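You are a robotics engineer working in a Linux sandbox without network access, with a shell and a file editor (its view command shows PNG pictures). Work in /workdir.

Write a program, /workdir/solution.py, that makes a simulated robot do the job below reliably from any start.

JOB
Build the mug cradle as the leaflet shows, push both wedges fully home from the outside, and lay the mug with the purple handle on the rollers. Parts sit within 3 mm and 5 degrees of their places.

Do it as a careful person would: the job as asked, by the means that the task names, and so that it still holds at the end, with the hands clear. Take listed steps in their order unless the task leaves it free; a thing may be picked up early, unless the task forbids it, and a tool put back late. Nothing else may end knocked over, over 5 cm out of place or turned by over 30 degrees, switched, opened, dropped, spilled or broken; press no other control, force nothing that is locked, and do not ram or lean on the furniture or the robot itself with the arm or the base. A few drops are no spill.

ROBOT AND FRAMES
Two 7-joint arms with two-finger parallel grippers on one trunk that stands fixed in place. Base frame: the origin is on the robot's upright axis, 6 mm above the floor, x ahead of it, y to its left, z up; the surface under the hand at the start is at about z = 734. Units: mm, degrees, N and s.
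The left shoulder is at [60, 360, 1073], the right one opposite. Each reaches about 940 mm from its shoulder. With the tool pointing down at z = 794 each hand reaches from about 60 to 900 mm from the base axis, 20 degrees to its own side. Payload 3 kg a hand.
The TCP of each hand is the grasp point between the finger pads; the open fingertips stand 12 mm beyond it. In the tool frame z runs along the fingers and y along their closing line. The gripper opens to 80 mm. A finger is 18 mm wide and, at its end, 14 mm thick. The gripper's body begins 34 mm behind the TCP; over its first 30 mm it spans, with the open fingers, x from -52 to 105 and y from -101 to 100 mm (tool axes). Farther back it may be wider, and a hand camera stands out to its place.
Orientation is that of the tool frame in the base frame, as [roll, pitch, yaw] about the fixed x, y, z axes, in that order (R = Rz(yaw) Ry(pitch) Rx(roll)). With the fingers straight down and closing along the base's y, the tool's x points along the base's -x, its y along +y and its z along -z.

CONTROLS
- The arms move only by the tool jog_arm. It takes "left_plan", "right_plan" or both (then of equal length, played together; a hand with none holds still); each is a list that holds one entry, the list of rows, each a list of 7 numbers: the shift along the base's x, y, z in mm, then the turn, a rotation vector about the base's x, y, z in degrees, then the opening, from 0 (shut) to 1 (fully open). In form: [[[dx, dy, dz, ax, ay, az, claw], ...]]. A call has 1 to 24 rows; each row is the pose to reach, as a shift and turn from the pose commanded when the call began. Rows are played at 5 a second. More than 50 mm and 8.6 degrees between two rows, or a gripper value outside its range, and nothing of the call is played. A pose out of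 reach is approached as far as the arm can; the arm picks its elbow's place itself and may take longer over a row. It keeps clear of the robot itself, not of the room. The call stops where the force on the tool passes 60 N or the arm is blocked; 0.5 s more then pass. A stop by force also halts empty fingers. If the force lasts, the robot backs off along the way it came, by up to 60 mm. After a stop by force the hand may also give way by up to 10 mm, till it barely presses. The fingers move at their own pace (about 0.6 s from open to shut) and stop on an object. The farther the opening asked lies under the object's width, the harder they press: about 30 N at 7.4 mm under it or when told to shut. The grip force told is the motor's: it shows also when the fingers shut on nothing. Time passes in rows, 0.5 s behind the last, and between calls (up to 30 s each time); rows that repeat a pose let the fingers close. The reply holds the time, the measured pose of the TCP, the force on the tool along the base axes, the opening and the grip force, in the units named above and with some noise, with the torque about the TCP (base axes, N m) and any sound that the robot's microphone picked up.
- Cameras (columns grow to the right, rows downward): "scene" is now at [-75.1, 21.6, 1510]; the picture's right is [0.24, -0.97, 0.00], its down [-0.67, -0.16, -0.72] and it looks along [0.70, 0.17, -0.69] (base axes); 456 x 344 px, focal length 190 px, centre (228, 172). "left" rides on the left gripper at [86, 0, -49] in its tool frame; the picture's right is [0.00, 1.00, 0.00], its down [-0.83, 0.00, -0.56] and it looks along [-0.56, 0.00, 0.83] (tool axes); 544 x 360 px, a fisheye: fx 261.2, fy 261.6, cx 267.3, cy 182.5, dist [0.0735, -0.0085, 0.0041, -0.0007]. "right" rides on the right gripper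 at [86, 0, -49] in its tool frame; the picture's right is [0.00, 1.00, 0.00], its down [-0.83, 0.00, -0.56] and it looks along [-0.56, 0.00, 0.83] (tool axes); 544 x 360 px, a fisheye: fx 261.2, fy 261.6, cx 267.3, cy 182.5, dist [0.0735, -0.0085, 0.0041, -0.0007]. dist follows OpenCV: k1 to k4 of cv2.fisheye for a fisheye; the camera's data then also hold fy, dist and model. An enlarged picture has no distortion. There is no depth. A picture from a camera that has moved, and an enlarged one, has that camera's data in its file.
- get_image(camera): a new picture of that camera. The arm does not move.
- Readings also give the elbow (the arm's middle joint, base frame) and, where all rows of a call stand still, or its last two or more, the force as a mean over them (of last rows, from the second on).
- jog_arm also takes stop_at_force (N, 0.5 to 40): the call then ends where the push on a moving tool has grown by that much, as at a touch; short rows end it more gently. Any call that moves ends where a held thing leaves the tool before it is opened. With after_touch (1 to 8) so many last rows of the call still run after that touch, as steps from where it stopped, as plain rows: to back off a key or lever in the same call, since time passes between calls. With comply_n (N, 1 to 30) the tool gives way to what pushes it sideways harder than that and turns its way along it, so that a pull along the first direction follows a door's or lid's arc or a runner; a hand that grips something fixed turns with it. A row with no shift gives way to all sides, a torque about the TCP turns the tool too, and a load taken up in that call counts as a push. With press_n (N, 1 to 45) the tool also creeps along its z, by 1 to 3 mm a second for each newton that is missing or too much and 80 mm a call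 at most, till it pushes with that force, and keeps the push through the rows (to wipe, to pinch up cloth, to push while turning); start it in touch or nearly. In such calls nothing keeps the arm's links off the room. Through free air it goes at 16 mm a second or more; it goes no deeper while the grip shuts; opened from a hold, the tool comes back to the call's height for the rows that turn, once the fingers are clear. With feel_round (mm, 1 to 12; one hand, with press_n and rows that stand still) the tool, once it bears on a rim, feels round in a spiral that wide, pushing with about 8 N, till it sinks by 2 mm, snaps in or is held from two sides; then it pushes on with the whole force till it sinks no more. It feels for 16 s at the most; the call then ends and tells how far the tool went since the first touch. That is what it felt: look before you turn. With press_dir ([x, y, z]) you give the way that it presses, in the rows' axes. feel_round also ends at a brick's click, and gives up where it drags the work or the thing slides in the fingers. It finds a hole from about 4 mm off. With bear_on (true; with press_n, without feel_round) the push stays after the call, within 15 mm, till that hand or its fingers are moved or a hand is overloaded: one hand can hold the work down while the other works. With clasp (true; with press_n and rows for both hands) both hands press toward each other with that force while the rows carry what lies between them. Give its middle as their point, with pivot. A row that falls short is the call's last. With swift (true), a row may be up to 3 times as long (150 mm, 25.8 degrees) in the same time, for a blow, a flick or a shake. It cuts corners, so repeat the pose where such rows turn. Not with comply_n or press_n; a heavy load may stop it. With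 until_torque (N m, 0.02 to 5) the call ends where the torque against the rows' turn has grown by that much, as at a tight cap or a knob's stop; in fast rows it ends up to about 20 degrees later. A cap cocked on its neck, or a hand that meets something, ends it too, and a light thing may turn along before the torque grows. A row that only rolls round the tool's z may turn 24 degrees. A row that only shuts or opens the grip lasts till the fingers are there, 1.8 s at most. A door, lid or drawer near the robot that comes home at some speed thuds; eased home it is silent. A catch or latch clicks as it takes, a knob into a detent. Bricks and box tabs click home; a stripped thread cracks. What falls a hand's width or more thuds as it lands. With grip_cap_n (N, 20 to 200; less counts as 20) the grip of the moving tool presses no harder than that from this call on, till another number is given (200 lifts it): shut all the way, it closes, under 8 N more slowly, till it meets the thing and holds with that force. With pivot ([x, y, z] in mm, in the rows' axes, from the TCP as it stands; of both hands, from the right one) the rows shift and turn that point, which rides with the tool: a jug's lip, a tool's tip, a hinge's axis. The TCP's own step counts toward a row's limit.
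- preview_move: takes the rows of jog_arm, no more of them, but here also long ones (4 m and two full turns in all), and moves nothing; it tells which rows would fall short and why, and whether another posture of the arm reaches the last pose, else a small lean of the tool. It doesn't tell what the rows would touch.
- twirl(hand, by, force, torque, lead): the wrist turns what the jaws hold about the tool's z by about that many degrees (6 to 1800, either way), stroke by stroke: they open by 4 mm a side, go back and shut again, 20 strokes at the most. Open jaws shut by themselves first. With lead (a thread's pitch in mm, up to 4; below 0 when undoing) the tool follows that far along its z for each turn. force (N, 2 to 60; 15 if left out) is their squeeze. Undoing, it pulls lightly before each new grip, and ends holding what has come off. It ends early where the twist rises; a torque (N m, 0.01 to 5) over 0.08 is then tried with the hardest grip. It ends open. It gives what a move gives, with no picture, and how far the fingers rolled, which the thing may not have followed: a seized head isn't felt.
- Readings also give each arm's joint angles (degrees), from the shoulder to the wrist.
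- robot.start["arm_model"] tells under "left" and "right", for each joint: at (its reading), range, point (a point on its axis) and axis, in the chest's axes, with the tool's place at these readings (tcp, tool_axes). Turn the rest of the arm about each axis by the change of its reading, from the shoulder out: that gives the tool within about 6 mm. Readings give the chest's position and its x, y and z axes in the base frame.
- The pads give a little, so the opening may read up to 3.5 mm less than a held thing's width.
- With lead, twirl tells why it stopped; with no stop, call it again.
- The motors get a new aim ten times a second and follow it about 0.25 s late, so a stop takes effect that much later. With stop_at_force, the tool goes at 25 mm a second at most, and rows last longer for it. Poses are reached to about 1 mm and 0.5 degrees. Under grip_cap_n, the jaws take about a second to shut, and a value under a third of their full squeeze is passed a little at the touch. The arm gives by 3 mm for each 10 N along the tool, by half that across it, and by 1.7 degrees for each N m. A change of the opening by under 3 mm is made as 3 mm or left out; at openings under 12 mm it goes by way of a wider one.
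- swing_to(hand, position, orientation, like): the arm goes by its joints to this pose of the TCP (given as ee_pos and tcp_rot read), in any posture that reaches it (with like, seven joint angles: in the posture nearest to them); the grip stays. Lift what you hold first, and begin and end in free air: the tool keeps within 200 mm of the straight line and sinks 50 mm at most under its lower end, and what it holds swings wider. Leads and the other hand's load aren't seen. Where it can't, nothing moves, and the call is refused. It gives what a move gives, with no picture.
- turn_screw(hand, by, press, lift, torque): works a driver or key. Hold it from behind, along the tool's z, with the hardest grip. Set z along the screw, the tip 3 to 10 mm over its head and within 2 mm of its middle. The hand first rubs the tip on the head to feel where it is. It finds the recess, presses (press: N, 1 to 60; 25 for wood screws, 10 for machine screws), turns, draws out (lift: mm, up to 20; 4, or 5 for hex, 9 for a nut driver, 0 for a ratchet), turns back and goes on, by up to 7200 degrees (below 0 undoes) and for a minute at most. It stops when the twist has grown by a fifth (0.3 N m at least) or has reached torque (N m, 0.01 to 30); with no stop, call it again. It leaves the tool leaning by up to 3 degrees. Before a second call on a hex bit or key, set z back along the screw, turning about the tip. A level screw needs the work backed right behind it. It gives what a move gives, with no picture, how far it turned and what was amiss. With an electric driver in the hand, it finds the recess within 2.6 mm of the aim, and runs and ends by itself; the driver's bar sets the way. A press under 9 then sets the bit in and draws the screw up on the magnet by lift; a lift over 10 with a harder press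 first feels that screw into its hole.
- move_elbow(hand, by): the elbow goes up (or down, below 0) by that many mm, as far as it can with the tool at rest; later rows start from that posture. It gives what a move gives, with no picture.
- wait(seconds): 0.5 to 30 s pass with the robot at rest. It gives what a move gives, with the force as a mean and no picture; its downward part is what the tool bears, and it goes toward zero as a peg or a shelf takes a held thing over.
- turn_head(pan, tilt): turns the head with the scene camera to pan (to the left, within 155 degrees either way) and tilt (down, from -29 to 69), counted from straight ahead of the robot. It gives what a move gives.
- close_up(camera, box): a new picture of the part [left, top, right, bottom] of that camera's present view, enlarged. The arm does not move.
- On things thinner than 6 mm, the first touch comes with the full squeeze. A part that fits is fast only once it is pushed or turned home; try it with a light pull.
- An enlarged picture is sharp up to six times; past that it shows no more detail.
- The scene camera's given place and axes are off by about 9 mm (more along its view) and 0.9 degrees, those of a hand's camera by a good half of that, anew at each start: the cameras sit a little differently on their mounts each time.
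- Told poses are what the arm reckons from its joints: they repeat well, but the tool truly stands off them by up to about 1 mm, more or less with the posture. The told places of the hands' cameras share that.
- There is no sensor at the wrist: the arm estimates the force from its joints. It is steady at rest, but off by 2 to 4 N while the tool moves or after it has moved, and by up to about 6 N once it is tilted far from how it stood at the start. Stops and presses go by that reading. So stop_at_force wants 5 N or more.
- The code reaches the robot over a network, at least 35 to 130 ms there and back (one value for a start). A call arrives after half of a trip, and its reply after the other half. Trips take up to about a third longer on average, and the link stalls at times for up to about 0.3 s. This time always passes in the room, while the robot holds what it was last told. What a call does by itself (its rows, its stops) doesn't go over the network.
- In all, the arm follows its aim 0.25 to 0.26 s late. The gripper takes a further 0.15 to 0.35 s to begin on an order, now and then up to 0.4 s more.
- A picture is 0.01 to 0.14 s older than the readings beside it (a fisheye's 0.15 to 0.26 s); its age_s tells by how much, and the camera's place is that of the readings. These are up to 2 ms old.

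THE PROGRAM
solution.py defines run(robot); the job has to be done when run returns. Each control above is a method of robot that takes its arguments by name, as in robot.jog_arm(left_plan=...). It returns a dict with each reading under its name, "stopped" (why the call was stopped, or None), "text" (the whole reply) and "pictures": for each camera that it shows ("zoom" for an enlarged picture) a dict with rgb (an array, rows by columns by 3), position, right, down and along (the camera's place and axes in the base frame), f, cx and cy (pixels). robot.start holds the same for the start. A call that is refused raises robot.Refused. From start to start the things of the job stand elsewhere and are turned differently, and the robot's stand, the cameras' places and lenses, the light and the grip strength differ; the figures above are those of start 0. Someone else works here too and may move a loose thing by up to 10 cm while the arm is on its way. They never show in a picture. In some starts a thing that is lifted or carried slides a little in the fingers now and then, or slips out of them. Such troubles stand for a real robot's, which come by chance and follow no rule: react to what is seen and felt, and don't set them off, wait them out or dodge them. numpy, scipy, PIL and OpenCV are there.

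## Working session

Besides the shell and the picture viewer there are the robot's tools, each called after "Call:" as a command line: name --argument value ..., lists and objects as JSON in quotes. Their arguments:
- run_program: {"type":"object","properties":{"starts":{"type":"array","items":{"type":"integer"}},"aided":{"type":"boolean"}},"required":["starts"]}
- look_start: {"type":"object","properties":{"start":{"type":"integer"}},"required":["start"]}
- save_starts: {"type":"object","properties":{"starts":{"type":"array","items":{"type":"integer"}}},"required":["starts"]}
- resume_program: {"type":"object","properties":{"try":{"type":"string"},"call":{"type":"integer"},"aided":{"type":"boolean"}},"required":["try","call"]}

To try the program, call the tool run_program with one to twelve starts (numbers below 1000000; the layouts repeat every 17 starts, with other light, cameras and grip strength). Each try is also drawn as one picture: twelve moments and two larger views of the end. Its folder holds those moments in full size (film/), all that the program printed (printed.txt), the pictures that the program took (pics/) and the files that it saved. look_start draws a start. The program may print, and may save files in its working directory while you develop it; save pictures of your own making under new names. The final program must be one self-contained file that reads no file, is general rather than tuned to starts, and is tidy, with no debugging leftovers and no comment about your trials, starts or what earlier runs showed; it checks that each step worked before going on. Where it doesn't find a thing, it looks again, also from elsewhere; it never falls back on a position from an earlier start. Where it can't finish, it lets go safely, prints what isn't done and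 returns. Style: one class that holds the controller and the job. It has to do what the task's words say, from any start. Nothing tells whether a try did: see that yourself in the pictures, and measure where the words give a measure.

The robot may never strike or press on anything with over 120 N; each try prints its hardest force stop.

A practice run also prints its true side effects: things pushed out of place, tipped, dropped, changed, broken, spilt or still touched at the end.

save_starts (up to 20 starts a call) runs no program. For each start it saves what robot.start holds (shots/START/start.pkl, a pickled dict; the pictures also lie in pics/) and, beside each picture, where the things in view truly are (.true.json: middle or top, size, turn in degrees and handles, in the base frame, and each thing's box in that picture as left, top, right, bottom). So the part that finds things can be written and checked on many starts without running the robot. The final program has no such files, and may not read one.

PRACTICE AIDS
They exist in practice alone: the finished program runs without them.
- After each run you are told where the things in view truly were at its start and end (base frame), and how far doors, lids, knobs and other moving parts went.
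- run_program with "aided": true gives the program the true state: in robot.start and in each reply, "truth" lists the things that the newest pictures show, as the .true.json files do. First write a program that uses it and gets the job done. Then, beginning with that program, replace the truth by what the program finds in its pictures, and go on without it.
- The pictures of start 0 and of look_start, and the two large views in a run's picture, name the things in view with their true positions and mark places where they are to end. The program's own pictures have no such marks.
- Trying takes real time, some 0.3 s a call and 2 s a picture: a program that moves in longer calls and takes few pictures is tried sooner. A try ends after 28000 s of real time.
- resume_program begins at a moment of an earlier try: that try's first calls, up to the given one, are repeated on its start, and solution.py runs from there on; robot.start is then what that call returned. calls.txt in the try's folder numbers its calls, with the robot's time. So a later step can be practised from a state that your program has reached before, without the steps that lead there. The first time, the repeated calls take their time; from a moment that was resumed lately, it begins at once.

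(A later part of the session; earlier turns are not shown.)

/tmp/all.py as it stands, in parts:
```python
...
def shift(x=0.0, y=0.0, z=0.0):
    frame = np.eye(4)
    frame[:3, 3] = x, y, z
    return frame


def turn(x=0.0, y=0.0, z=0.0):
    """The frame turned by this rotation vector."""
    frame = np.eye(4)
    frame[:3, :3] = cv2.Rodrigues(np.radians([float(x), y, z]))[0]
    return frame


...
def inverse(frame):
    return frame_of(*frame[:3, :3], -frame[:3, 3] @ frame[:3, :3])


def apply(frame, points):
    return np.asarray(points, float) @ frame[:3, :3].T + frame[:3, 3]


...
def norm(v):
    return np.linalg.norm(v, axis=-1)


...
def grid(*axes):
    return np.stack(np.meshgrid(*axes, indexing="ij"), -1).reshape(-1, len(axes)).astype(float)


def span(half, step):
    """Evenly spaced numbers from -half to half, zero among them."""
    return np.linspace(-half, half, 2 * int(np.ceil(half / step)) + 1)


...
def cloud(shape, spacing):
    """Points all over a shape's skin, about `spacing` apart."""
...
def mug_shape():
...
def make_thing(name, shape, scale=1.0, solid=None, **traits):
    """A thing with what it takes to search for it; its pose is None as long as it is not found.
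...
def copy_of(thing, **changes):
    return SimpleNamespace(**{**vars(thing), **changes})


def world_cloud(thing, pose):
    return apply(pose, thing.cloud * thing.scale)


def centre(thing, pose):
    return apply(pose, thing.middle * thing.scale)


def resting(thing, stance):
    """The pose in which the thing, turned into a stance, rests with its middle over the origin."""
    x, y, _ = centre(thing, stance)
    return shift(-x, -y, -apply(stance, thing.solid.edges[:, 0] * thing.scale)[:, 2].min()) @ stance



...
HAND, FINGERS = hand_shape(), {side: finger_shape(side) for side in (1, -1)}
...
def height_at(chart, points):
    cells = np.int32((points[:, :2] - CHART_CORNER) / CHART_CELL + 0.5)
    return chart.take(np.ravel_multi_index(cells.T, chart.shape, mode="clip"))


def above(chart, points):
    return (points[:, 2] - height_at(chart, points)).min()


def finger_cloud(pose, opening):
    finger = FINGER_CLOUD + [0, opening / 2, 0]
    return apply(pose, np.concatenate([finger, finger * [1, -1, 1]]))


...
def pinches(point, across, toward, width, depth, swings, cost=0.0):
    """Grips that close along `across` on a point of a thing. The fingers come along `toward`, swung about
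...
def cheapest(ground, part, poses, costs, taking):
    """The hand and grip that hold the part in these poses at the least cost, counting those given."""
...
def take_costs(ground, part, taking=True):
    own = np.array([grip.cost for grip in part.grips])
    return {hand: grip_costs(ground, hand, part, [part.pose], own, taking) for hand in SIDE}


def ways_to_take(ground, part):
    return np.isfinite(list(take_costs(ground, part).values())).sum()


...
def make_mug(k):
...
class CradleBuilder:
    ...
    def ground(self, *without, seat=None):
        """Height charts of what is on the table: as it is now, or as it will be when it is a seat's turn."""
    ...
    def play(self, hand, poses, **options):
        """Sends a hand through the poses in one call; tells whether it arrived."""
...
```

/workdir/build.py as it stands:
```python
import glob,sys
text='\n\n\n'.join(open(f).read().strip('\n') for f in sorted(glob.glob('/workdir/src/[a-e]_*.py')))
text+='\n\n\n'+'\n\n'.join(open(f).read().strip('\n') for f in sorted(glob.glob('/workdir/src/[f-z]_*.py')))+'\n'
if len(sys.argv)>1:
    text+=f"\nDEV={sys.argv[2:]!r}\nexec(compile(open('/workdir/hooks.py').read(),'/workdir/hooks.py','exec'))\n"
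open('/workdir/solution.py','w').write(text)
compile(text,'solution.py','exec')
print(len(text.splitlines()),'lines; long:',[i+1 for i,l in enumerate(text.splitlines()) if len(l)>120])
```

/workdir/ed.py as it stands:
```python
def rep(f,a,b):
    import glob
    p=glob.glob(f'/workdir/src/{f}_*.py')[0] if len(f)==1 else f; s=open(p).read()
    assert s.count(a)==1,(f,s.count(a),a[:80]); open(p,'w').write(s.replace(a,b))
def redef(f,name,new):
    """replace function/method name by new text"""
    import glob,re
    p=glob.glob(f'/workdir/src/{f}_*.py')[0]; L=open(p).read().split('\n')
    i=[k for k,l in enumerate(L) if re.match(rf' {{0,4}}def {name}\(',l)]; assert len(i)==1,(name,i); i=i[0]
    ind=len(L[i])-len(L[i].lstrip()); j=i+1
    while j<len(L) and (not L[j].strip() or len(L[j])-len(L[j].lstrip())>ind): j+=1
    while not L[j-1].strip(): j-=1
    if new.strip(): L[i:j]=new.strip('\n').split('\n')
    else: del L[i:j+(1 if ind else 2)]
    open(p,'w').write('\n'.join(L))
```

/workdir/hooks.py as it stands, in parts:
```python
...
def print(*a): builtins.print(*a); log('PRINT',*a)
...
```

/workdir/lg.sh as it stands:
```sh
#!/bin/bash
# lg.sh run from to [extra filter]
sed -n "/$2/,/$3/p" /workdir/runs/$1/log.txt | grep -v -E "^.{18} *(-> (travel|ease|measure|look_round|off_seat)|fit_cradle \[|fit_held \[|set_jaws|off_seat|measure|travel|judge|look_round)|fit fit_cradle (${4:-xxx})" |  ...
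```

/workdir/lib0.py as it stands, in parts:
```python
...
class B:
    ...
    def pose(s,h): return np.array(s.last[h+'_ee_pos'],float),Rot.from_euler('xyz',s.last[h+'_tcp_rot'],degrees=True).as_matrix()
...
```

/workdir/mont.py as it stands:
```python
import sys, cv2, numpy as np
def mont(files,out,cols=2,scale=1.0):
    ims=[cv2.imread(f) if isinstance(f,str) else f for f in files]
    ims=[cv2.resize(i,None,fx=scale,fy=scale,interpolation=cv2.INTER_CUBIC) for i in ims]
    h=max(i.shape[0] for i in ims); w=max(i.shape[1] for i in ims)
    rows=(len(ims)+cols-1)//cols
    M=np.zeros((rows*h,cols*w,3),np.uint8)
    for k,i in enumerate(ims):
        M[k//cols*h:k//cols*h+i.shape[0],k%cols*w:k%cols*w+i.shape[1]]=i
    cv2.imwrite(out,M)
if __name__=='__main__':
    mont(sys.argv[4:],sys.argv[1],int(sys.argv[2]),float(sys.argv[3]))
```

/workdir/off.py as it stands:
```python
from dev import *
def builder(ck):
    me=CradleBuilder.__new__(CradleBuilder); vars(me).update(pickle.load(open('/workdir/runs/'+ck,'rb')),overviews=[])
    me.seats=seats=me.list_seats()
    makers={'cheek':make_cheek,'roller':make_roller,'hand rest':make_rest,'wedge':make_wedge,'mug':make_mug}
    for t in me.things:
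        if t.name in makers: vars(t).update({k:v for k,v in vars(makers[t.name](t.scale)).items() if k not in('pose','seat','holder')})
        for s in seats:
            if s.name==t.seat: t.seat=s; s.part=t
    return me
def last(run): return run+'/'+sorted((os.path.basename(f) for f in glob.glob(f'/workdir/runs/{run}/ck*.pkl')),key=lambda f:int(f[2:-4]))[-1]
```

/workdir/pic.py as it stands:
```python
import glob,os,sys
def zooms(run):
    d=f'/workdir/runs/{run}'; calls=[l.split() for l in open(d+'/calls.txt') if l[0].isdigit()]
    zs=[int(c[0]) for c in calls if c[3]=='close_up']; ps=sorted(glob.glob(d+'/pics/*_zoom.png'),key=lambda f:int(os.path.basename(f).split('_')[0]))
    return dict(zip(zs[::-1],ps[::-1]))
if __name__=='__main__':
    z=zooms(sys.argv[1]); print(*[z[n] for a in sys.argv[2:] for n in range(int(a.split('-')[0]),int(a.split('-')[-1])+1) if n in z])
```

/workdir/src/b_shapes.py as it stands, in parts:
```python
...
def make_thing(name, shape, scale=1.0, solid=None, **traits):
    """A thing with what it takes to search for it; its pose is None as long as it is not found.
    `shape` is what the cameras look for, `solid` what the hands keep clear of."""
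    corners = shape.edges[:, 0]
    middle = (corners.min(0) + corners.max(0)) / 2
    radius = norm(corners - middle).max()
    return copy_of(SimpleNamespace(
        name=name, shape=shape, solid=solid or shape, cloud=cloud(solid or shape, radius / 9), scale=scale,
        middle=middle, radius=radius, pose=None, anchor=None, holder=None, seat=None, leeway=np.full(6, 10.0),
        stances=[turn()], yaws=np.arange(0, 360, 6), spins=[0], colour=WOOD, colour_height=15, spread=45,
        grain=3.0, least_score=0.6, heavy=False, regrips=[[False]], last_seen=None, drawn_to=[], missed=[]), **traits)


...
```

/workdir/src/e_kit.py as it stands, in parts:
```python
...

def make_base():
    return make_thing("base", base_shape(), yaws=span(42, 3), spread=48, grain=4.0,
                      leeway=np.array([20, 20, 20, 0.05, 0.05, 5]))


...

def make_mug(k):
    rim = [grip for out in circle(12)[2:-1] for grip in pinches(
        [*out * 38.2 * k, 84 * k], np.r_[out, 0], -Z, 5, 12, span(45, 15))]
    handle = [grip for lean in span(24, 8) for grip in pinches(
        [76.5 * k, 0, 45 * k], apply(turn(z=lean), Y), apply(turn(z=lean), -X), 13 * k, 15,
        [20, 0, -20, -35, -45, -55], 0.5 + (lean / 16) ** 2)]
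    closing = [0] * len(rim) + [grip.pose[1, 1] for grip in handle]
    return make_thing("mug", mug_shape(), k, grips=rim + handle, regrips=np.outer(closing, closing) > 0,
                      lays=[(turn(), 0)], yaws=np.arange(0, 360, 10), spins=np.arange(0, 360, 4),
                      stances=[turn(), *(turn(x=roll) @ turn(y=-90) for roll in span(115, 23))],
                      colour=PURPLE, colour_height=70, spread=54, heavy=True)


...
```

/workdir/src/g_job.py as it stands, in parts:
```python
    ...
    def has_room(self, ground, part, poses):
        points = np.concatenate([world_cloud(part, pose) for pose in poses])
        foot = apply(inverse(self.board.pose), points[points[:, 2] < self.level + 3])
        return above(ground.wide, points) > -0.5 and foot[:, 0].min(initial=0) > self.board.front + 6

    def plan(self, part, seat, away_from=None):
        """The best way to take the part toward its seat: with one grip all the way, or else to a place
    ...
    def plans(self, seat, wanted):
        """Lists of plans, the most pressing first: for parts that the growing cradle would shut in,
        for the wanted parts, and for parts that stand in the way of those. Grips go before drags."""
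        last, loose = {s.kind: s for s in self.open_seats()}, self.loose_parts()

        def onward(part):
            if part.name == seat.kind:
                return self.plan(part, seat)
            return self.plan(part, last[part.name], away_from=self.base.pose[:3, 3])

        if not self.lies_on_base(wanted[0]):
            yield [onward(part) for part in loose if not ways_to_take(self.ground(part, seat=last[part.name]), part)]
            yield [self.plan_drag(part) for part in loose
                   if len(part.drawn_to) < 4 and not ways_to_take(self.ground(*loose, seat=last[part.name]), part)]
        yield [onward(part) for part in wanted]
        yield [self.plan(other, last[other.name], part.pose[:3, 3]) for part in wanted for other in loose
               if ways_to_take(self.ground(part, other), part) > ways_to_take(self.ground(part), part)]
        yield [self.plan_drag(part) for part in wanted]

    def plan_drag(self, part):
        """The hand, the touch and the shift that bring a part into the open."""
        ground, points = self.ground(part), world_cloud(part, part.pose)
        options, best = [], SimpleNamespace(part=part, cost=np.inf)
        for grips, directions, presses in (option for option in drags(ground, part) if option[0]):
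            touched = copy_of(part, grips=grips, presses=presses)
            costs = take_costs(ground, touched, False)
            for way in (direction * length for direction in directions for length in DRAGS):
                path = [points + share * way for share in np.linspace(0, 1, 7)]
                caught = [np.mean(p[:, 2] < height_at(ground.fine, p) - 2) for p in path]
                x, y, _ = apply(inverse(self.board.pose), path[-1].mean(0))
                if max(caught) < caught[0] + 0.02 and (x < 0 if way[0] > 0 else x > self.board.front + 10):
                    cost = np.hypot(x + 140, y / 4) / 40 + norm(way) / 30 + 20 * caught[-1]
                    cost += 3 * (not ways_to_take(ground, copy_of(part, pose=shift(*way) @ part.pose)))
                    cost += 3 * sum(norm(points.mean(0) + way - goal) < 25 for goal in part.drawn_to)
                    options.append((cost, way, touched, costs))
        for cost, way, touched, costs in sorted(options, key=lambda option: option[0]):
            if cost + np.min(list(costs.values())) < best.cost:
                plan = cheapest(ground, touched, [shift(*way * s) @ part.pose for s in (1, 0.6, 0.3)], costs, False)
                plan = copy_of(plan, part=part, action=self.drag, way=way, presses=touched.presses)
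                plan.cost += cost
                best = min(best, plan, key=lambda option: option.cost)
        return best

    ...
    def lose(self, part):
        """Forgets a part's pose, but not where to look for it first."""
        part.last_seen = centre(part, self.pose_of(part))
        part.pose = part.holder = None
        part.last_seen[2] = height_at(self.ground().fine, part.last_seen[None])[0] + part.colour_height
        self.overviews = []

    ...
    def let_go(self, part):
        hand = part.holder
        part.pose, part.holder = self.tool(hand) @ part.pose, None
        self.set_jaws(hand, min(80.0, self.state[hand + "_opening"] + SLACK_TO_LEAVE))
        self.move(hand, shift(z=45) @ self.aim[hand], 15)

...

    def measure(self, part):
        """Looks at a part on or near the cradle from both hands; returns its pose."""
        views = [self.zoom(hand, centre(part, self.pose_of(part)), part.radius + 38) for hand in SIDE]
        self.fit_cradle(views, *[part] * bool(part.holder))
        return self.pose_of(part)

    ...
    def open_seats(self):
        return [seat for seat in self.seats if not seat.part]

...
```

View /workdir/runs/050_start50001/film.png

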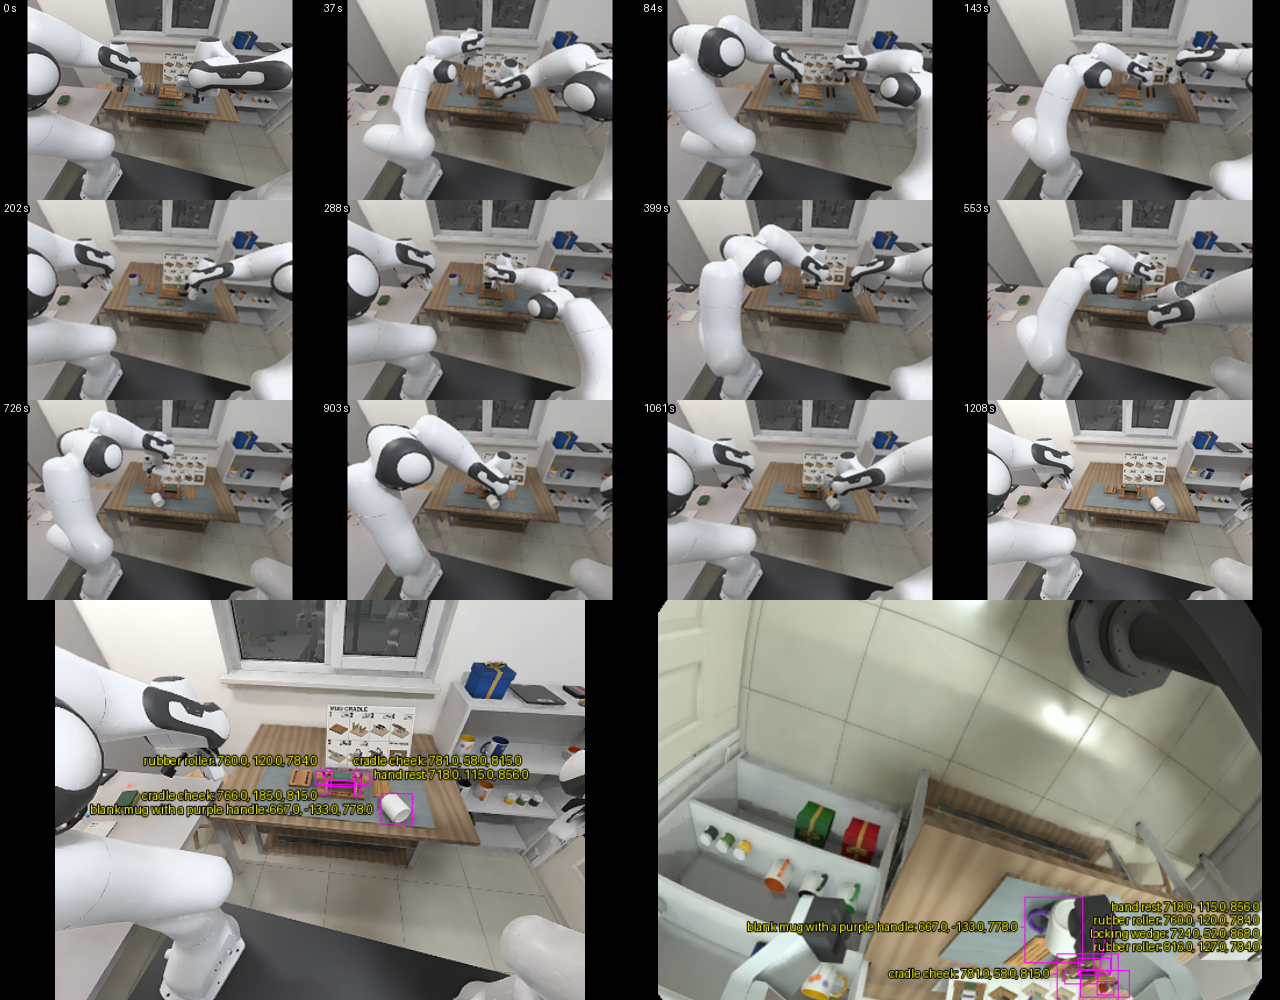

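```bash
cd /workdir && python3 mont.py /tmp/m.jpg 4 0.55 $(python3 pic.py 050_start50001 491 498 513 521 523 533 577 698) ; sed -n 80,130p hooks.py; cat dev.py; sed -n 484,530p runs/050_start50001/calls.txt | tr '\n' ';'
```

```text
def fit(views,things,others=(),reaches=(5,3,1.5,.8,.5),**k):
    before=[t.pose for t in things]; _fit(views,things,others,reaches,**k)
    who=sys._getframe(1).f_code.co_name
    if who=='fitted' or who=='survey': return
    if reaches[-1]==.5 or who=='calibrate':
        for t,b in zip(things,before):
            if t.name!='pad': log(' fit',who,versus(t,views[0]),'d',offset(b,t.pose),f'k {t.scale:.3f}' if k else '')
        if reaches[-1]==.5:
            os.makedirs('ov',exist_ok=True); vs=[v for v in views if v.screens][:6]
            mont([draw(v,things,others) for v in vs],f"ov/{ME[0].robot.n:04d}_{who}_{things[0].name.replace(' ','')}.jpg",min(3,len(vs)))
_fh=CradleBuilder.fit_held
def fit_held(self,views,part):
    b=part.pose
    try: _fh(self,views,part)
    except Setback: log(' held FAILED',part.name,len(views)); raise
    log(' held',len(views),versus(part,views[0]).split('|')[-1],'d',offset(b,part.pose),'from grip',offset(inverse(part.grip.pose),part.pose))
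CradleBuilder.fit_held=fit_held
_search=search
def slim(v): return copy_of(v,rgb=np.uint8(v.rgb.round().clip(0,255)),contrast=None,charts={},explained=np.zeros((0,2)),camera=copy_of(v.camera,whole_view=None))
def search(views,thing,spot,ground,others):
    t=time.process_time(); b=_search(views,thing,spot,ground,others); log(' search',f'{b.score:.2f}',versus(b),f'cpu {time.process_time()-t:.0f}')
    os.makedirs('ov',exist_ok=True); n=f"ov/{ME[0].robot.n:04d}_search_{thing.name.replace(' ','')}"
    mont([draw(v,[b],others) for v in views],n+'.jpg',3)
    dump(dict(views=[slim(v) for v in views],name=thing.name,k=thing.scale,spot=spot,level=ME[0].level,truth=ME[0].robot.truth,others=[copy_of(o,seat=None,grips=None,grip=None,plan=None) for o in others]),open(n+'.pkl','wb'))
    return b
_mount=CradleBuilder.mount
def mount(self,seat):
    keep=[(t,t.seat,getattr(t,'plan',None)) for t in self.things]
    for t in self.things: t.seat=t.seat and t.seat.name; t.plan=None
    dump({k:v for k,v in vars(self).items() if k not in('robot','seats','overviews','state','take_stock','list_seats')},open(f'ck{self.robot.n}.pkl','wb'))
    for t,s,p in keep: t.seat=s; t.plan=p
    return _mount(self,seat)
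CradleBuilder.mount=mount
def run(robot):
    robot=Counting(robot)
    if os.path.exists('/workdir/drops.txt'):
        rng=np.random.default_rng(int(np.sum(robot.start['pictures']['left']['rgb'])) if 'left' in robot.start.get('pictures',{}) else 0)
        for name,(n,lo,hi) in eval(open('/workdir/drops.txt').read()).items(): DROPS[name]=[rng.choice(n),rng.uniform(lo,hi)]
    if DEV:
        me=ME[0]=CradleBuilder.__new__(CradleBuilder); vars(me).update(pickle.load(open('/workdir/runs/'+DEV[0],'rb')),robot=robot,state=robot.start,overviews=[])
        robot.n=int(DEV[0].split('ck')[-1][:-4]); me.state=robot.wait(seconds=.5)
        seats=me.list_seats(); me.aim={h:me.tool(h) for h in SIDE}
        makers={'cheek':make_cheek,'roller':make_roller,'hand rest':make_rest,'wedge':make_wedge,'mug':make_mug}
        for t in me.things:
            t.anchor=t.last_seen=None
            if t.name in makers: vars(t).update({k:v for k,v in vars(makers[t.name](t.scale)).items() if k not in('pose','seat','holder')})
            for s in seats:
                if s.name==t.seat: t.seat=s; s.part=t
        me.take_stock=lambda:None; me.list_seats=lambda:seats
    else: me=ME[0]=CradleBuilder(robot)
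    try: me.build()
import glob,pickle,os,sys,time
_t='\n'.join(open(f).read() for f in sorted(glob.glob('/workdir/src/[a-z]_*.py'))); open('/tmp/all.py','w').write(_t); exec(compile(_t,'/tmp/all.py','exec'))
from mont import mont
np.set_printoptions(precision=2,suppress=True,linewidth=160)
def cams(): return {n:SimpleNamespace(name=n,error=np.zeros(6),leeway=np.array([5,5,6,.6,.6,.6])*(2 if n=='scene' else 1),shake=np.array([.3,.3,.3,.03,.03,.03])) for n in('left','right','scene')}
def load(f,C):
    d=pickle.load(open(f,'rb')); v=make_view(d,C[d['cam']]); v.tools={h:frame_of(*R.T,p) for h,(p,R) in d['tools'].items()}; v.open=d['open']; v.name=os.path.basename(f); v.truth=d['truth']; v.screens=[s for h in v.tools for s in hand_screens(v.tools[h],v.open[h])]; return v
def thing(shape,pose,leeway=(10,10,10,5,5,5),holder=None,scale=1.): return make_thing('x',shape,scale,pose=pose,holder=holder,leeway=np.array(leeway,float))
def draw(v,things,k=2,crop=False):
    im=cv2.resize(v.rgb.clip(0,255).astype(np.uint8)[:,:,::-1],None,fx=k,fy=k,interpolation=cv2.INTER_CUBIC); P=[]
    for t in things:
        m=match_edges(v,t,things,.5)
        if not m: continue
        g,tr,w=misfit(m)
        for p,gg,tt in zip((project(v,w)+.5)*k-.5,g,tr):
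            cv2.circle(im,tuple(np.int32(np.round(p*16))),16,(0,255,0) if abs(gg)<1.3 and tt>.02 else (255,0,255),-1,cv2.LINE_AA,4); P.append(p)
    if crop and P:
        a=np.maximum(np.min(P,0)-30,0).astype(int); b=(np.max(P,0)+30).astype(int); im=im[a[1]:b[1],a[0]:b[0]]
    return im if v.camera.name=='scene' else im[::-1,::-1].copy()
484 653.0 s close_up;485 654.0 s jog_arm;486 656.0 s jog_arm;487 657.6 s jog_arm;488 658.8 s jog_arm;489 662.4 s jog_arm;490 663.6 s jog_arm;491 663.7 s close_up;492 665.6 s jog_arm;493 667.2 s jog_arm;494 668.8 s jog_arm;495 672.6 s jog_arm;496 672.8 s close_up;497 675.4 s jog_arm;498 675.5 s close_up;499 679.0 s jog_arm;500 679.1 s close_up;501 688.7 s jog_arm;502 688.8 s close_up;503 689.9 s jog_arm;504 691.8 s jog_arm;505 693.2 s jog_arm;506 697.6 s jog_arm;507 698.6 s jog_arm;508 700.2 s jog_arm;509 702.2 s jog_arm;510 703.6 s jog_arm;511 705.1 s jog_arm;512 709.9 s jog_arm;513 709.9 s close_up;514 714.6 s jog_arm;515 715.7 s jog_arm;516 715.8 s close_up;517 716.8 s jog_arm;518 721.2 s jog_arm;519 721.3 s close_up;520 725.8 s jog_arm;521 725.9 s close_up;522 728.8 s jog_arm;523 728.9 s close_up;524 732.3 s jog_arm;525 732.4 s close_up;526 742.1 s jog_arm;527 744.3 s jog_arm;528 746.4 s jog_arm;529 747.4 s jog_arm;530 749.6 s jog_arm;
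```

View /tmp/m.jpg

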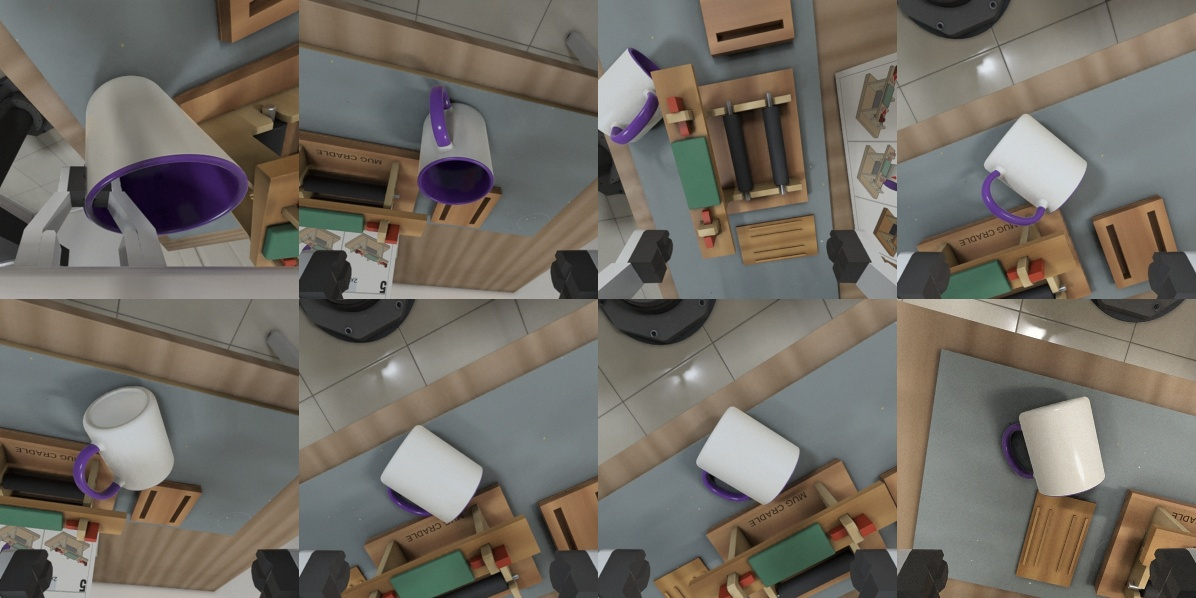

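```bash
cd /workdir && cat > t12.py <<'E'
from off import *
me=builder(last(sys.argv[1])); mug=[t for t in me.things if t.name=='mug'][0]; seat=me.seats[-1]
print(me.base.pose[:3,3], [s.name for s in me.open_seats()], me.board.front)
g=me.ground(mug)
for x,y in ((-150,0),(-150,150),(-140,270),(-140,-240)):
  for roll in (115,-115,50):
    row=''
    for yaw in range(0,360,20):
        mug.pose=me.board.pose@shift(x,y)@turn(z=yaw+180)@resting(mug,turn(x=roll)@turn(y=-90))
        if above(g.fine,world_cloud(mug,mug.pose))<-1: row+='   x'; continue
        n=ways_to_take(g,mug)
        row+='   .' if not n else '%4.0f'%me.plan(mug,seat).cost
    print('%5d %5d %5d'%(x,y,roll),row,flush=True)
print('mouth heading    ',''.join('%4d'%a for a in range(0,360,20)))
E
ls -d runs/046*; time python3 t12.py 046_start348; python3 mont.py /tmp/m.jpg 4 0.55 $(python3 pic.py 050_start50001 186 201-202 208-209 216-217 239-240 272-273 308)
```

```text
runs/046_start345
runs/046_start348
runs/046_start352
runs/046_start353
runs/046_start369
runs/046_start370
[756.28 -28.93 764.83] ['mug'] -193.0
 -150     0   115    .   .   x   x   .   .   x   x  11  11  13  14  13  13  12   .   .   .
 -150     0  -115    .   .   .   .  14  14  14  14  12  13  13   x   x   .   .   x   x   .
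 -150     0    50    2   3   x   x  14  13   x   x   2   2   2  15  14  14  15   .   .   2
 -150   150   115    .   .   .  12  12  12  12  12  11  11  11  14  13  13  12   .   .   .
 -150   150  -115    .  15  13  13  13  14  14  14  12  12  13  13  12   .   .   .   .   .
 -150   150    50    2   2   3   7   9  15  13   4   2   2   2  15  14   3   2   2   2   2
 -140   270   115    .  16  15  12  12  12  12  12  12  12  11  12  13  13  13  12   .   .
 -140   270  -115    .  15  13  13  13  13  15  14  12  12  12  13  15  14   .  14   .   .
 -140   270    50    2   2   2   5   6  15  16  13  13   3   5   4   3   2   2   2   2   2
 -140  -240   115    .   .   .   .   .  14   .  12  11  15  14  13  13  12  12  11  11  11
 -140  -240  -115    .   .   .  14  16  14  14  13  13  15   .  11  12  11  12  12  14  14
 -140  -240    50    3   7   7   7   7   6   4   2   2   1   1   1   1   1   2   2   7   7
mouth heading        0  20  40  60  80 100 120 140 160 180 200 220 240 260 280 300 320 340
real	1m37.744s
user	1m36.716s
sys	0m0.943s
```

View /tmp/m.jpg

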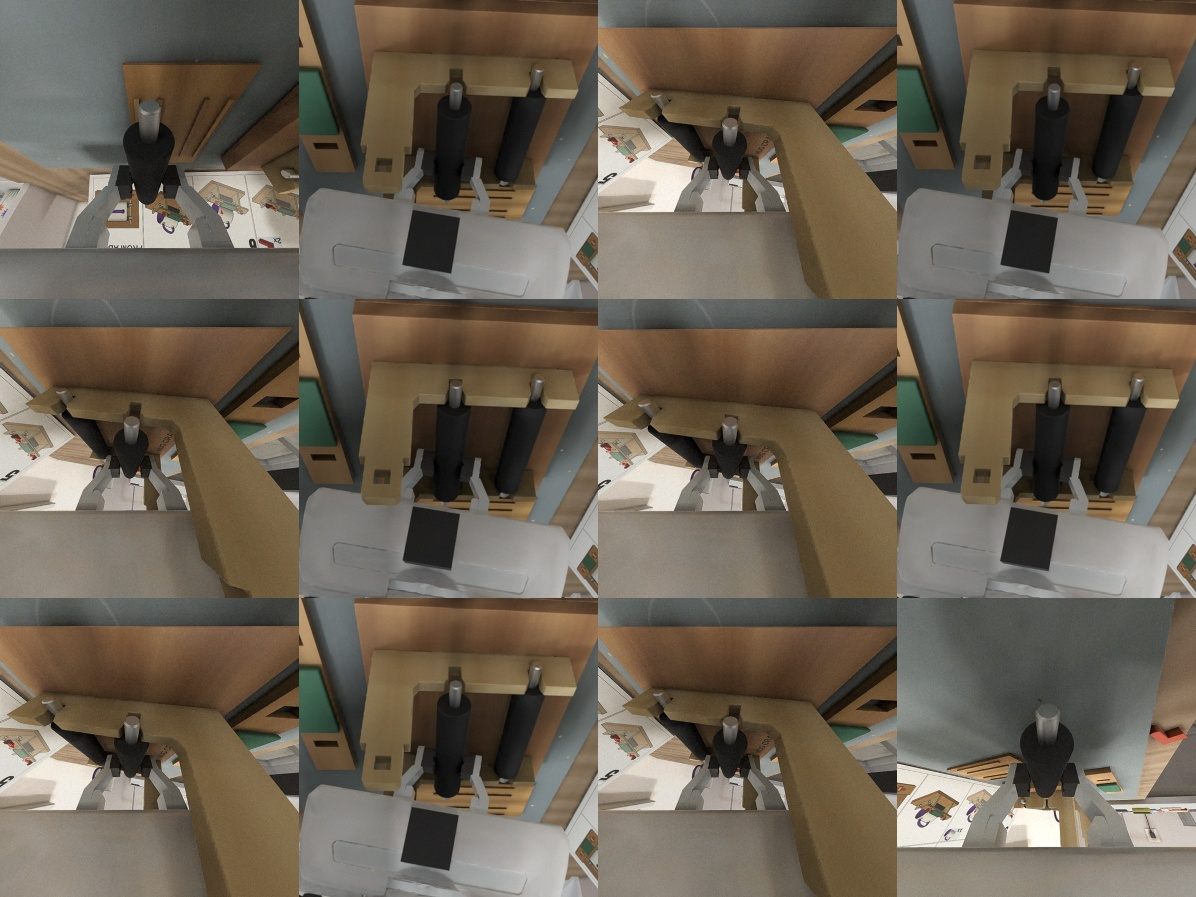

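```bash
cd /workdir && cp -r src old/src_v18 && python3 - <<'E'
from ed import *
rep('b','regrips=[[False]], last_seen=None, drawn_to=[], missed=[]), **traits)','regrips=[[False]], tows=[], last_seen=None, drawn_to=[],\n        missed=[]), **traits)')
rep('e','''    return make_thing("mug", mug_shape(), k, grips=rim + handle, regrips''','''    tows = [grip for (x, z, slope), side in product([(58, 16.8, -11), (58, 78, 17)], (1, -1)) for grip in pinches(
        [x * k, 0, z * k], apply(turn(y=slope), Z), side * Y, 10 * k, 7, side * np.array([8, 20, 32, 45]))]
    return make_thing("mug", mug_shape(), k, grips=rim + handle, tows=tows, regrips''')
rep('e','''def make_mug(k):
''','''def make_mug(k):
    """The mug is carried by its rim or by its handle's back; its `tows`, on the handle's ends, only slide it."""
''')
rep('e','''def make_base():''','''def snags(ground, part, poses):
    """For each pose of a sliding part, the share of it that lies in or under something."""
    clouds = [world_cloud(part, pose) for pose in poses]
    return [np.mean(points[:, 2] < height_at(ground.fine, points) - 2) for points in clouds]


def make_base():''')
rep('g','''                path = [points + share * way for share in np.linspace(0, 1, 7)]
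                caught = [np.mean(p[:, 2] < height_at(ground.fine, p) - 2) for p in path]
                x, y, _ = apply(inverse(self.board.pose), path[-1].mean(0))
''','''                poses = [shift(*way * share) @ part.pose for share in np.linspace(0, 1, 7)]
                caught, (x, y, _) = snags(ground, part, poses), apply(inverse(self.board.pose), middle + way)
''')
rep('g','''copy_of(part, pose=shift(*way) @ part.pose)))''','''copy_of(part, pose=poses[-1], grips=part.grips + part.tows)))''')
rep('g','''norm(points.mean(0) + way - goal)''','''norm(middle + way - goal)''')
rep('g','''        ground, points = self.ground(part), world_cloud(part, part.pose)
        options''','''        ground, middle = self.ground(part), world_cloud(part, part.pose).mean(0)
        options''')
rep('g','''        yield [self.plan_drag(part) for part in wanted]
''','''        yield [self.plan_swivel(part) for part in wanted if part.tows]
        yield [self.plan_drag(part) for part in wanted]

    def plan_swivel(self, part):
        """The hand, the pinch and the poses that slide the lying mug round to where it can be taken."""
        ground, pivot, towed = self.ground(part), shift(*centre(part, part.pose)), copy_of(part, grips=part.tows)
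        costs, best = take_costs(ground, towed), SimpleNamespace(cost=np.inf)
        for move in sorted(grid(span(60, 20), span(100, 50), span(150, 30)), key=norm):
            if norm(move) / 60 + np.min(list(costs.values())) >= best.cost:
                break
            poses = [pivot @ shift(x, y) @ turn(z=yaw) @ inverse(pivot) @ part.pose
                     for x, y, yaw in np.linspace(0, move, 21)]
            caught = snags(ground, part, poses[::2])
            if max(caught) < caught[0] + 0.01 and self.has_room(ground, part, [shift(z=2) @ poses[-1]]):
                plan = copy_of(cheapest(ground, towed, poses[::-4], costs, False), part=part, poses=poses)
                if np.isfinite(plan.cost) and (ways := ways_to_take(ground, copy_of(part, pose=poses[-1]))):
                    plan.cost += norm(move) / 60 + 8 / ways
                    best = min(best, copy_of(plan, action=self.swivel), key=lambda option: option.cost)
        return best
''')
rep('g','''    def measure(self, part):''','''    def swivel(self, plan):
        part, plan.retries = plan.part, 0
        self.play(plan.hand, [pose @ inverse(plan.poses[0]) @ self.aim[plan.hand] for pose in plan.poses],
                  stop_at_force=15)
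        self.let_go(part)
        self.lose(part)

    def measure(self, part):''')
E
cat > t13.py <<'E'
from off import *
from scipy.spatial import cKDTree
me=builder(last(sys.argv[1])); mug=[t for t in me.things if t.name=='mug'][0]; seat=me.seats[-1]
for k in (.94,1.03):
    m=make_mug(k); tree=cKDTree(cloud(m.shape,1.5)*k); H=cloud(HAND,4)
    print(k,[(int(min(tree.query(apply(g.pose@shift(z=-d),H))[0].min() for d in (0,10,25))),int(min(tree.query(finger_cloud(g.pose@shift(z=-d),g.width+14))[0].min() for d in (0,5,10,25)))) for g in m.tows[:8]+m.tows[16:24]])
g=me.ground(mug); T=[]
for x,y in ((-150,0),(-150,80),(-150,150),(-140,270),(-140,-240)):
  for roll in (115,-115):
    row=''
    for yaw in range(0,360,20):
        mug.pose=me.board.pose@shift(x,y)@turn(z=yaw+180)@resting(mug,turn(x=roll)@turn(y=-90))
        if above(g.fine,world_cloud(mug,mug.pose))<-1: row+='   x'; continue
        if ways_to_take(g,mug): row+='   +'; continue
        t=time.time(); c=me.plan_swivel(mug).cost; T.append(time.time()-t)
        row+='%4.0f'%c if np.isfinite(c) else '   ?' if ways_to_take(g,copy_of(mug,grips=mug.tows)) else '   .'
    print('%5d %5d %5d'%(x,y,roll),row,flush=True)
print('mouth heading    ',''.join('%4d'%a for a in range(0,360,20)),max(T))
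E
python3 t13.py 046_start348
```

```text
0.94 [(11, 2), (11, 2), (19, 0), (19, 0), (23, 0), (23, 0), (19, 0), (19, 0), (8, 0), (8, 0), (15, 0), (15, 0), (21, 0), (21, 0), (15, 0), (15, 0)]
1.03 [(10, 3), (10, 3), (17, 1), (17, 1), (21, 0), (21, 0), (17, 2), (17, 2), (6, 1), (6, 1), (13, 0), (13, 0), (19, 0), (19, 0), (13, 0), (13, 0)]
 -150     0   115    .   5   x   x   5   3   x   x   +   +   +   +   +   +   +   .   .   .
 -150     0  -115    .   .   .   .   +   +   +   +   +   +   +   x   x   5   5   x   x   5
 -150    80   115    .   4   x   x   4   +   x   x   +   +   +   +   +   +   +   .   .   .
 -150    80  -115    .   .   .   .   +   +   +   +   +   +   +   x   x   4   6   x   x   ?
 -150   150   115    6   6   3   +   +   +   +   +   +   +   +   +   +   +   +   .   5   5
 -150   150  -115    .   +   +   +   +   +   +   +   +   +   +   +   +   4   5   5   5   6
 -140   270   115    5   +   +   +   +   +   +   +   +   +   +   +   +   +   +   +   4   4
 -140   270  -115    3   +   +   +   +   +   +   +   +   +   +   +   +   +   4   +   4   3
 -140  -240   115    4   4   4   4   4   +   .   +   +   +   +   +   +   +   +   +   +   +
 -140  -240  -115    5   4   4   +   +   +   +   +   +   +   3   +   +   +   +   +   +   +
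mouth heading        0  20  40  60  80 100 120 140 160 180 200 220 240 260 280 300 320 340 0.7073779106140137
```

```bash
cd /workdir && cat > t14.py <<'E'
from dev import *
from scipy.spatial import cKDTree
k=.95; P=cloud(mug_shape(),1.2)*k; tree=cKDTree(P); H=cloud(HAND,5)
for sgn,z0 in ((-1,16.8),(1,78)):
  out=[]
  for x,dz,slope in grid([54,56,58,60],[0,1,2],[10,17,24,31]):
    z=z0-sgn*dz; gs=pinches([x*k,0,z*k],apply(turn(y=sgn*slope),Z),Y,10*k,6,[8,20,32,45])[::2]
    f=[min(tree.query(finger_cloud(g.pose@shift(z=-d),g.width+14))[0].min() for d in (0,5,10,25)) for g in gs]
    h=[tree.query(apply(g.pose,H))[0].min() for g in gs]
    Q=apply(inverse(gs[1].pose),P); Q=Q[(abs(Q[:,0])<8.75)&(abs(Q[:,1])<11)&(Q[:,2]<12)&(Q[:,2]>-8)]
    if abs(Q[:,1].max()+Q[:,1].min())<1.2: out.append((-np.mean(f[:3]),x,z,sgn*slope,np.round(f,1),np.round(h),np.ptp(Q[:,1]).round(1)/k))
  for o in sorted(out,key=lambda o:o[0])[:5]: print(*o[1:])
E
python3 t14.py
```

```text
60.0 17.8 -10.0 [4.3 2.1 1.3 2.7] [14. 22. 25. 22.] 11.578947368421053
58.0 17.8 -10.0 [2.5 0.2 0.5 0.9] [13. 21. 24. 20.] 12.000000000000002
60.0 18.8 -17.0 [1.7 0.6 0.8 0.3] [10. 17. 22. 19.] 13.263157894736842
56.0 17.8 -10.0 [0.9 0.2 0.5 0.3] [12. 20. 23. 19.] 12.000000000000002
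58.0 17.8 -17.0 [0.6 0.2 0.8 0.5] [ 9. 16. 21. 18.] 13.789473684210527
60.0 76.0 10.0 [2.9 2.1 1.3 1.5] [15. 22. 24. 21.] 12.842105263157894
60.0 77.0 10.0 [2.6 2.1 1.4 1.4] [15. 22. 24. 21.] 12.842105263157894
58.0 78.0 10.0 [2.5 0.5 0.7 0.9] [14. 21. 23. 19.] 10.736842105263158
58.0 77.0 10.0 [2.4 0.3 0.8 0.9] [14. 21. 23. 19.] 11.263157894736842
60.0 77.0 17.0 [1.7 0.7 0.8 0.2] [10. 17. 22. 17.] 12.105263157894738
```

```bash
cd /workdir && sed -i 's/grid(\[54,56,58,60\],\[0,1,2\],\[10,17,24,31\])/grid([56,57,58,59,60],[-.5,0,.5,1],[0,4,7])/' t14.py && python3 t14.py
```

```text
58.0 17.8 -0.0 [3.7 4.3 3.6 1.8] [21. 29. 26. 24.] 12.000000000000002
58.0 17.3 -0.0 [3.4 4.1 3.6 1.6] [21. 29. 26. 24.] 12.000000000000002
58.0 16.8 -0.0 [3.2 3.8 3.6 1.5] [21. 29. 26. 24.] 12.000000000000002
57.0 17.3 -0.0 [4.2 3.5 2.7 2.2] [20. 28. 26. 23.] 11.052631578947368
59.0 17.8 -4.0 [3.8 3.7 2.8 2. ] [18. 26. 26. 23.] 11.789473684210526
57.0 77.0 0.0 [2.5 3.2 2.7 1.4] [20. 28. 26. 23.] 13.68421052631579
57.0 77.5 0.0 [2.4 3.  2.7 1.1] [20. 28. 26. 23.] 13.68421052631579
57.0 78.0 0.0 [2.1 2.7 2.7 1. ] [20. 28. 26. 23.] 13.68421052631579
56.0 77.5 0.0 [3.2 2.6 1.8 1.5] [20. 28. 25. 22.] 12.526315789473685
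58.0 77.0 4.0 [2.7 2.7 1.9 1.5] [18. 26. 25. 22.] 13.157894736842106
```

```bash
cd /workdir && python3 - <<'E'
from ed import *
rep('e','''    tows = [grip for (x, z, slope), side in product([(58, 16.8, -11), (58, 78, 17)], (1, -1)) for grip in pinches(
        [x * k, 0, z * k], apply(turn(y=slope), Z), side * Y, 10 * k, 7, side * np.array([8, 20, 32, 45]))]''','''    tows = [grip for height, side in grid([17.3, 77.3], [1, -1]) for grip in pinches(
        [57.5 * k, 0, height * k], Z, side * Y, 11.5 * k, 6, side * np.arange(0, 40, 12))]''')
E
python3 t13.py 046_start348; python3 lint.py; python3 build.py dev
```

```text
0.94 [(14, 3), (13, 3), (23, 4), (23, 4), (28, 3), (28, 3), (25, 3), (25, 3), (14, 1), (13, 1), (23, 2), (23, 2), (28, 3), (28, 3), (25, 2), (25, 2)]
1.03 [(12, 3), (10, 3), (23, 5), (23, 5), (27, 5), (27, 5), (23, 4), (23, 4), (12, 1), (10, 1), (23, 3), (23, 3), (27, 3), (27, 3), (23, 2), (23, 2)]
 -150     0   115    .   4   x   x   5   3   x   x   +   +   +   +   +   +   +   .   .   .
 -150     0  -115    .   .   .   .   +   +   +   +   +   +   +   x   x   5   5   x   x   4
 -150    80   115    ?   4   x   x   4   +   x   x   +   +   +   +   +   +   +   .   .   .
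 -150    80  -115    .   .   .   .   +   +   +   +   +   +   +   x   x   4   5   x   x   7
 -150   150   115    4   3   3   +   +   +   +   +   +   +   +   +   +   +   +   .   5   5
 -150   150  -115    .   +   +   +   +   +   +   +   +   +   +   +   +   4   4   5   5   5
 -140   270   115    3   +   +   +   +   +   +   +   +   +   +   +   +   +   +   +   4   4
 -140   270  -115    3   +   +   +   +   +   +   +   +   +   +   +   +   +   4   +   4   3
 -140  -240   115    3   3   4   4   4   +   2   +   +   +   +   +   +   +   +   +   +   +
 -140  -240  -115    3   4   4   +   +   +   +   +   +   +   2   +   +   +   +   +   +   +
mouth heading        0  20  40  60  80 100 120 140 160 180 200 220 240 260 280 300 320 340 0.818845272064209
UNDEF side top
UNDEF a top
unused: ['__init__']
1895 lines; long: []
```

Call:
run_program --starts '[50001]' --aided true

```text
start 50001: the program ran to its end; ended at 602 s after 398 calls; force stops 0; side effects: none; picture: runs/051_start50001/film.png
truly, at the start (base frame, mm): cradle cheek middle [765.0, 345.0, 813.0], turned -83.0 degrees; rubber roller middle [814.0, -32.0, 763.0], turned 7.0 degrees; locking wedge middle [689.0, 375.0, 757.0], turned 67.0 degrees; cradle cheek middle [772.0, 286.0, 813.0], turned -83.0 degrees; rubber roller middle [820.0, -84.0, 763.0], turned 7.0 degrees; locking wedge middle [579.0, -77.0, 739.0], turned 122.0 degrees; hand rest middle [640.0, 106.0, 754.0], turned -81.0 degrees; blank mug with a purple handle middle [848.0, 489.0, 795.0], turned 127.0 degrees; slotted block middle [784.0, 317.0, 755.0], turned -83.0 degrees; cradle parts board middle [739.0, 118.0, 741.0], turned -83.0 degrees
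truly, at the end (base frame, mm): cradle cheek middle [766.0, 185.0, 814.0], turned -83.0 degrees; rubber roller middle [816.0, 128.0, 784.0], turned 96.0 degrees; locking wedge middle [724.0, 52.0, 868.0], turned -84.0 degrees; cradle cheek middle [780.0, 58.0, 815.0], turned -83.0 degrees; rubber roller middle [761.0, 119.0, 784.0], turned 96.0 degrees; locking wedge middle [711.0, 178.0, 868.0], turned 97.0 degrees; hand rest middle [717.0, 115.0, 856.0], turned -84.0 degrees; blank mug with a purple handle middle [788.0, 123.0, 850.0], turned 5.0 degrees
The cradle is built and the mug lies on it.
clock 601.4 calls 398 real 591 MB 395
```

```bash
cd /workdir && ls runs/051_start50001/*.pkl; W=170 ./lg.sh 051_start50001 "mount front roller" "mount hand rest" "base|cheek" | grep -E "held|enter|play|fit_cradle" | tail -22; python3 mont.py /tmp/m.jpg 3 0.9 $(python3 pic.py 050_start50001 212 217 224 211 216 223)
```

```text
runs/051_start50001/ck124.pkl
runs/051_start50001/ck179.pkl
runs/051_start50001/ck210.pkl
runs/051_start50001/ck241.pkl
runs/051_start50001/ck277.pkl
runs/051_start50001/ck334.pkl
runs/051_start50001/ck69.pkl
runs/051_start50001/ck96.pkl
195 held 2 err [ 0.1 0.6 -0.3] yaw 97.0 tilt 9 d [ 0.5 -0. 0.2 0. -0.5 -0.1] from grip [ 0.3 -0.4 0.3 0. -0.5 0. ]
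195 -> watch_held True cpu 0.2
196 play right 2 [-0.07, 0.07, 0.23] [-0.15, -0.02, -0.01] F [1.9, 0.5, -0.2] open 22.8 j [29 70 7]
197 play right 2 [-0.07, 0.07, -0.22] [-0.15, -0.02, -0.01] F [2.6, -0.5, -0.2] open 22.8 j [29 70 7]
199 held 2 err [0.3 1.1 0.5] yaw 97.0 tilt 10 d [ 0. 0. 0.1 -0. -0.1 0.1] from grip [ 0.4 -0.3 0.5 -0. -0.5 0.1]
199 fit_cradle roller <[816.5 126.5 783.3] x-83 z[0.0, -0.0, 1.0]> sup 0.90/104 |err [ 0.5 -0.5 -0.7] yaw 96.0 tilt 11 d [ 0. -0.1 -0.3 0. 0. -0. ] 
199 fit_cradle roller <[760.2 119.9 820.2] x97 z[-0.16, -0.02, 0.99]> sup 0.92/110 |err [0.2 0.9 0.2] yaw 97.0 tilt 10 d [-0.2 0.2 -0.3 -0. -0.1 -0. ] 
199 enter roller front roller <[0. 0. 0.] x0 z[0.0, 0.16, 0.99]>
200 play right 3 [-0.36, 0.53, -0.21] [-0.0, -0.02, 0.2] F [1.7, -0.3, 0.5] open 22.8 j [29 73 7]
202 held 2 err [-0.1 0.7 -0.2] yaw 97.0 tilt 10 d [ 0. -0.2 0.2 -0. -0. 0. ] from grip [ 0.2 -0.3 0.4 -0. -0.6 0.1]
202 fit_cradle roller <[816.3 126.8 783.6] x-83 z[0.0, -0.0, 1.0]> sup 0.89/103 |err [ 0.3 -0.2 -0.4] yaw 96.0 tilt 11 d [-0.3 -0.4 0.3 -0. 0. 0. ] 
202 fit_cradle roller <[759.7 120.6 804.7] x97 z[-0.16, -0.02, 0.99]> sup 0.93/115 |err [-0.3 0.6 -0.3] yaw 97.0 tilt 10 d [-0.1 0.2 -0.2 -0. -0.1 -0. ] 
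203 play right 2 [-0.17, -0.33, -0.06] [0.12, 0.07, 0.3] F [0.5, 1.1, -0.1] open 22.8 j [29 73 7]
204 play right 3 [-0.39, -0.63, 0.07] [0.13, -0.03, -0.23] F [1.2, 0.6, 0.1] open 22.8 j [29 75 6]
206 held 2 err [ 0.3 -0.3 0.2] yaw 96.0 tilt 10 d [-0.8 -0.3 -0.3 0. 0.2 -0. ] from grip [-0.7 -0.4 -0.1 0. -0.6 0. ]
206 fit_cradle roller <[816.1 126.8 783.7] x-84 z[0.0, -0.0, 1.0]> sup 0.88/104 |err [ 0.1 -0.2 -0.3] yaw 96.0 tilt 11 d [ 0.2 -0.2 0.1 -0. 0. -0. ] 
206 fit_cradle roller <[760.1 118.5 789.7] x96 z[-0.16, -0.02, 0.99]> sup 0.84/78 |err [ 0.1 -0.5 -0.3] yaw 96.0 tilt 10 d [-0.2 0.2 -0.4 0. -0. -0. ] 
206 -> enter True cpu 1.1
207 play right 3 [0.23, -0.24, 0.05] [0.08, 0.07, -0.13] F [1.8, 1.7, 0.0] open 30.8 j [29 75 6]
208 play right 5 [-0.04, 0.13, 0.34] [0.05, 0.05, -0.09] F [1.5, 0.8, 0.2] open 30.8 j [29 68 7]
210 fit_cradle roller <[816.3 126.7 783.7] x-84 z[0.0, -0.0, 1.0]> sup 0.88/127 |err [ 0.3 -0.3 -0.3] yaw 96.0 tilt 11 d [ 0. -0.3 -0. -0. 0.1 -0. ] 
210 fit_cradle roller <[760.5 119.8 783.5] x96 z[-0.0, 0.0, 1.0]> sup 0.90/129 |err [ 0.5 0.8 -0.5] yaw 96.0 tilt 11 d [ 1.2 -0. 0.7 0. 0.1 0.1] 
```

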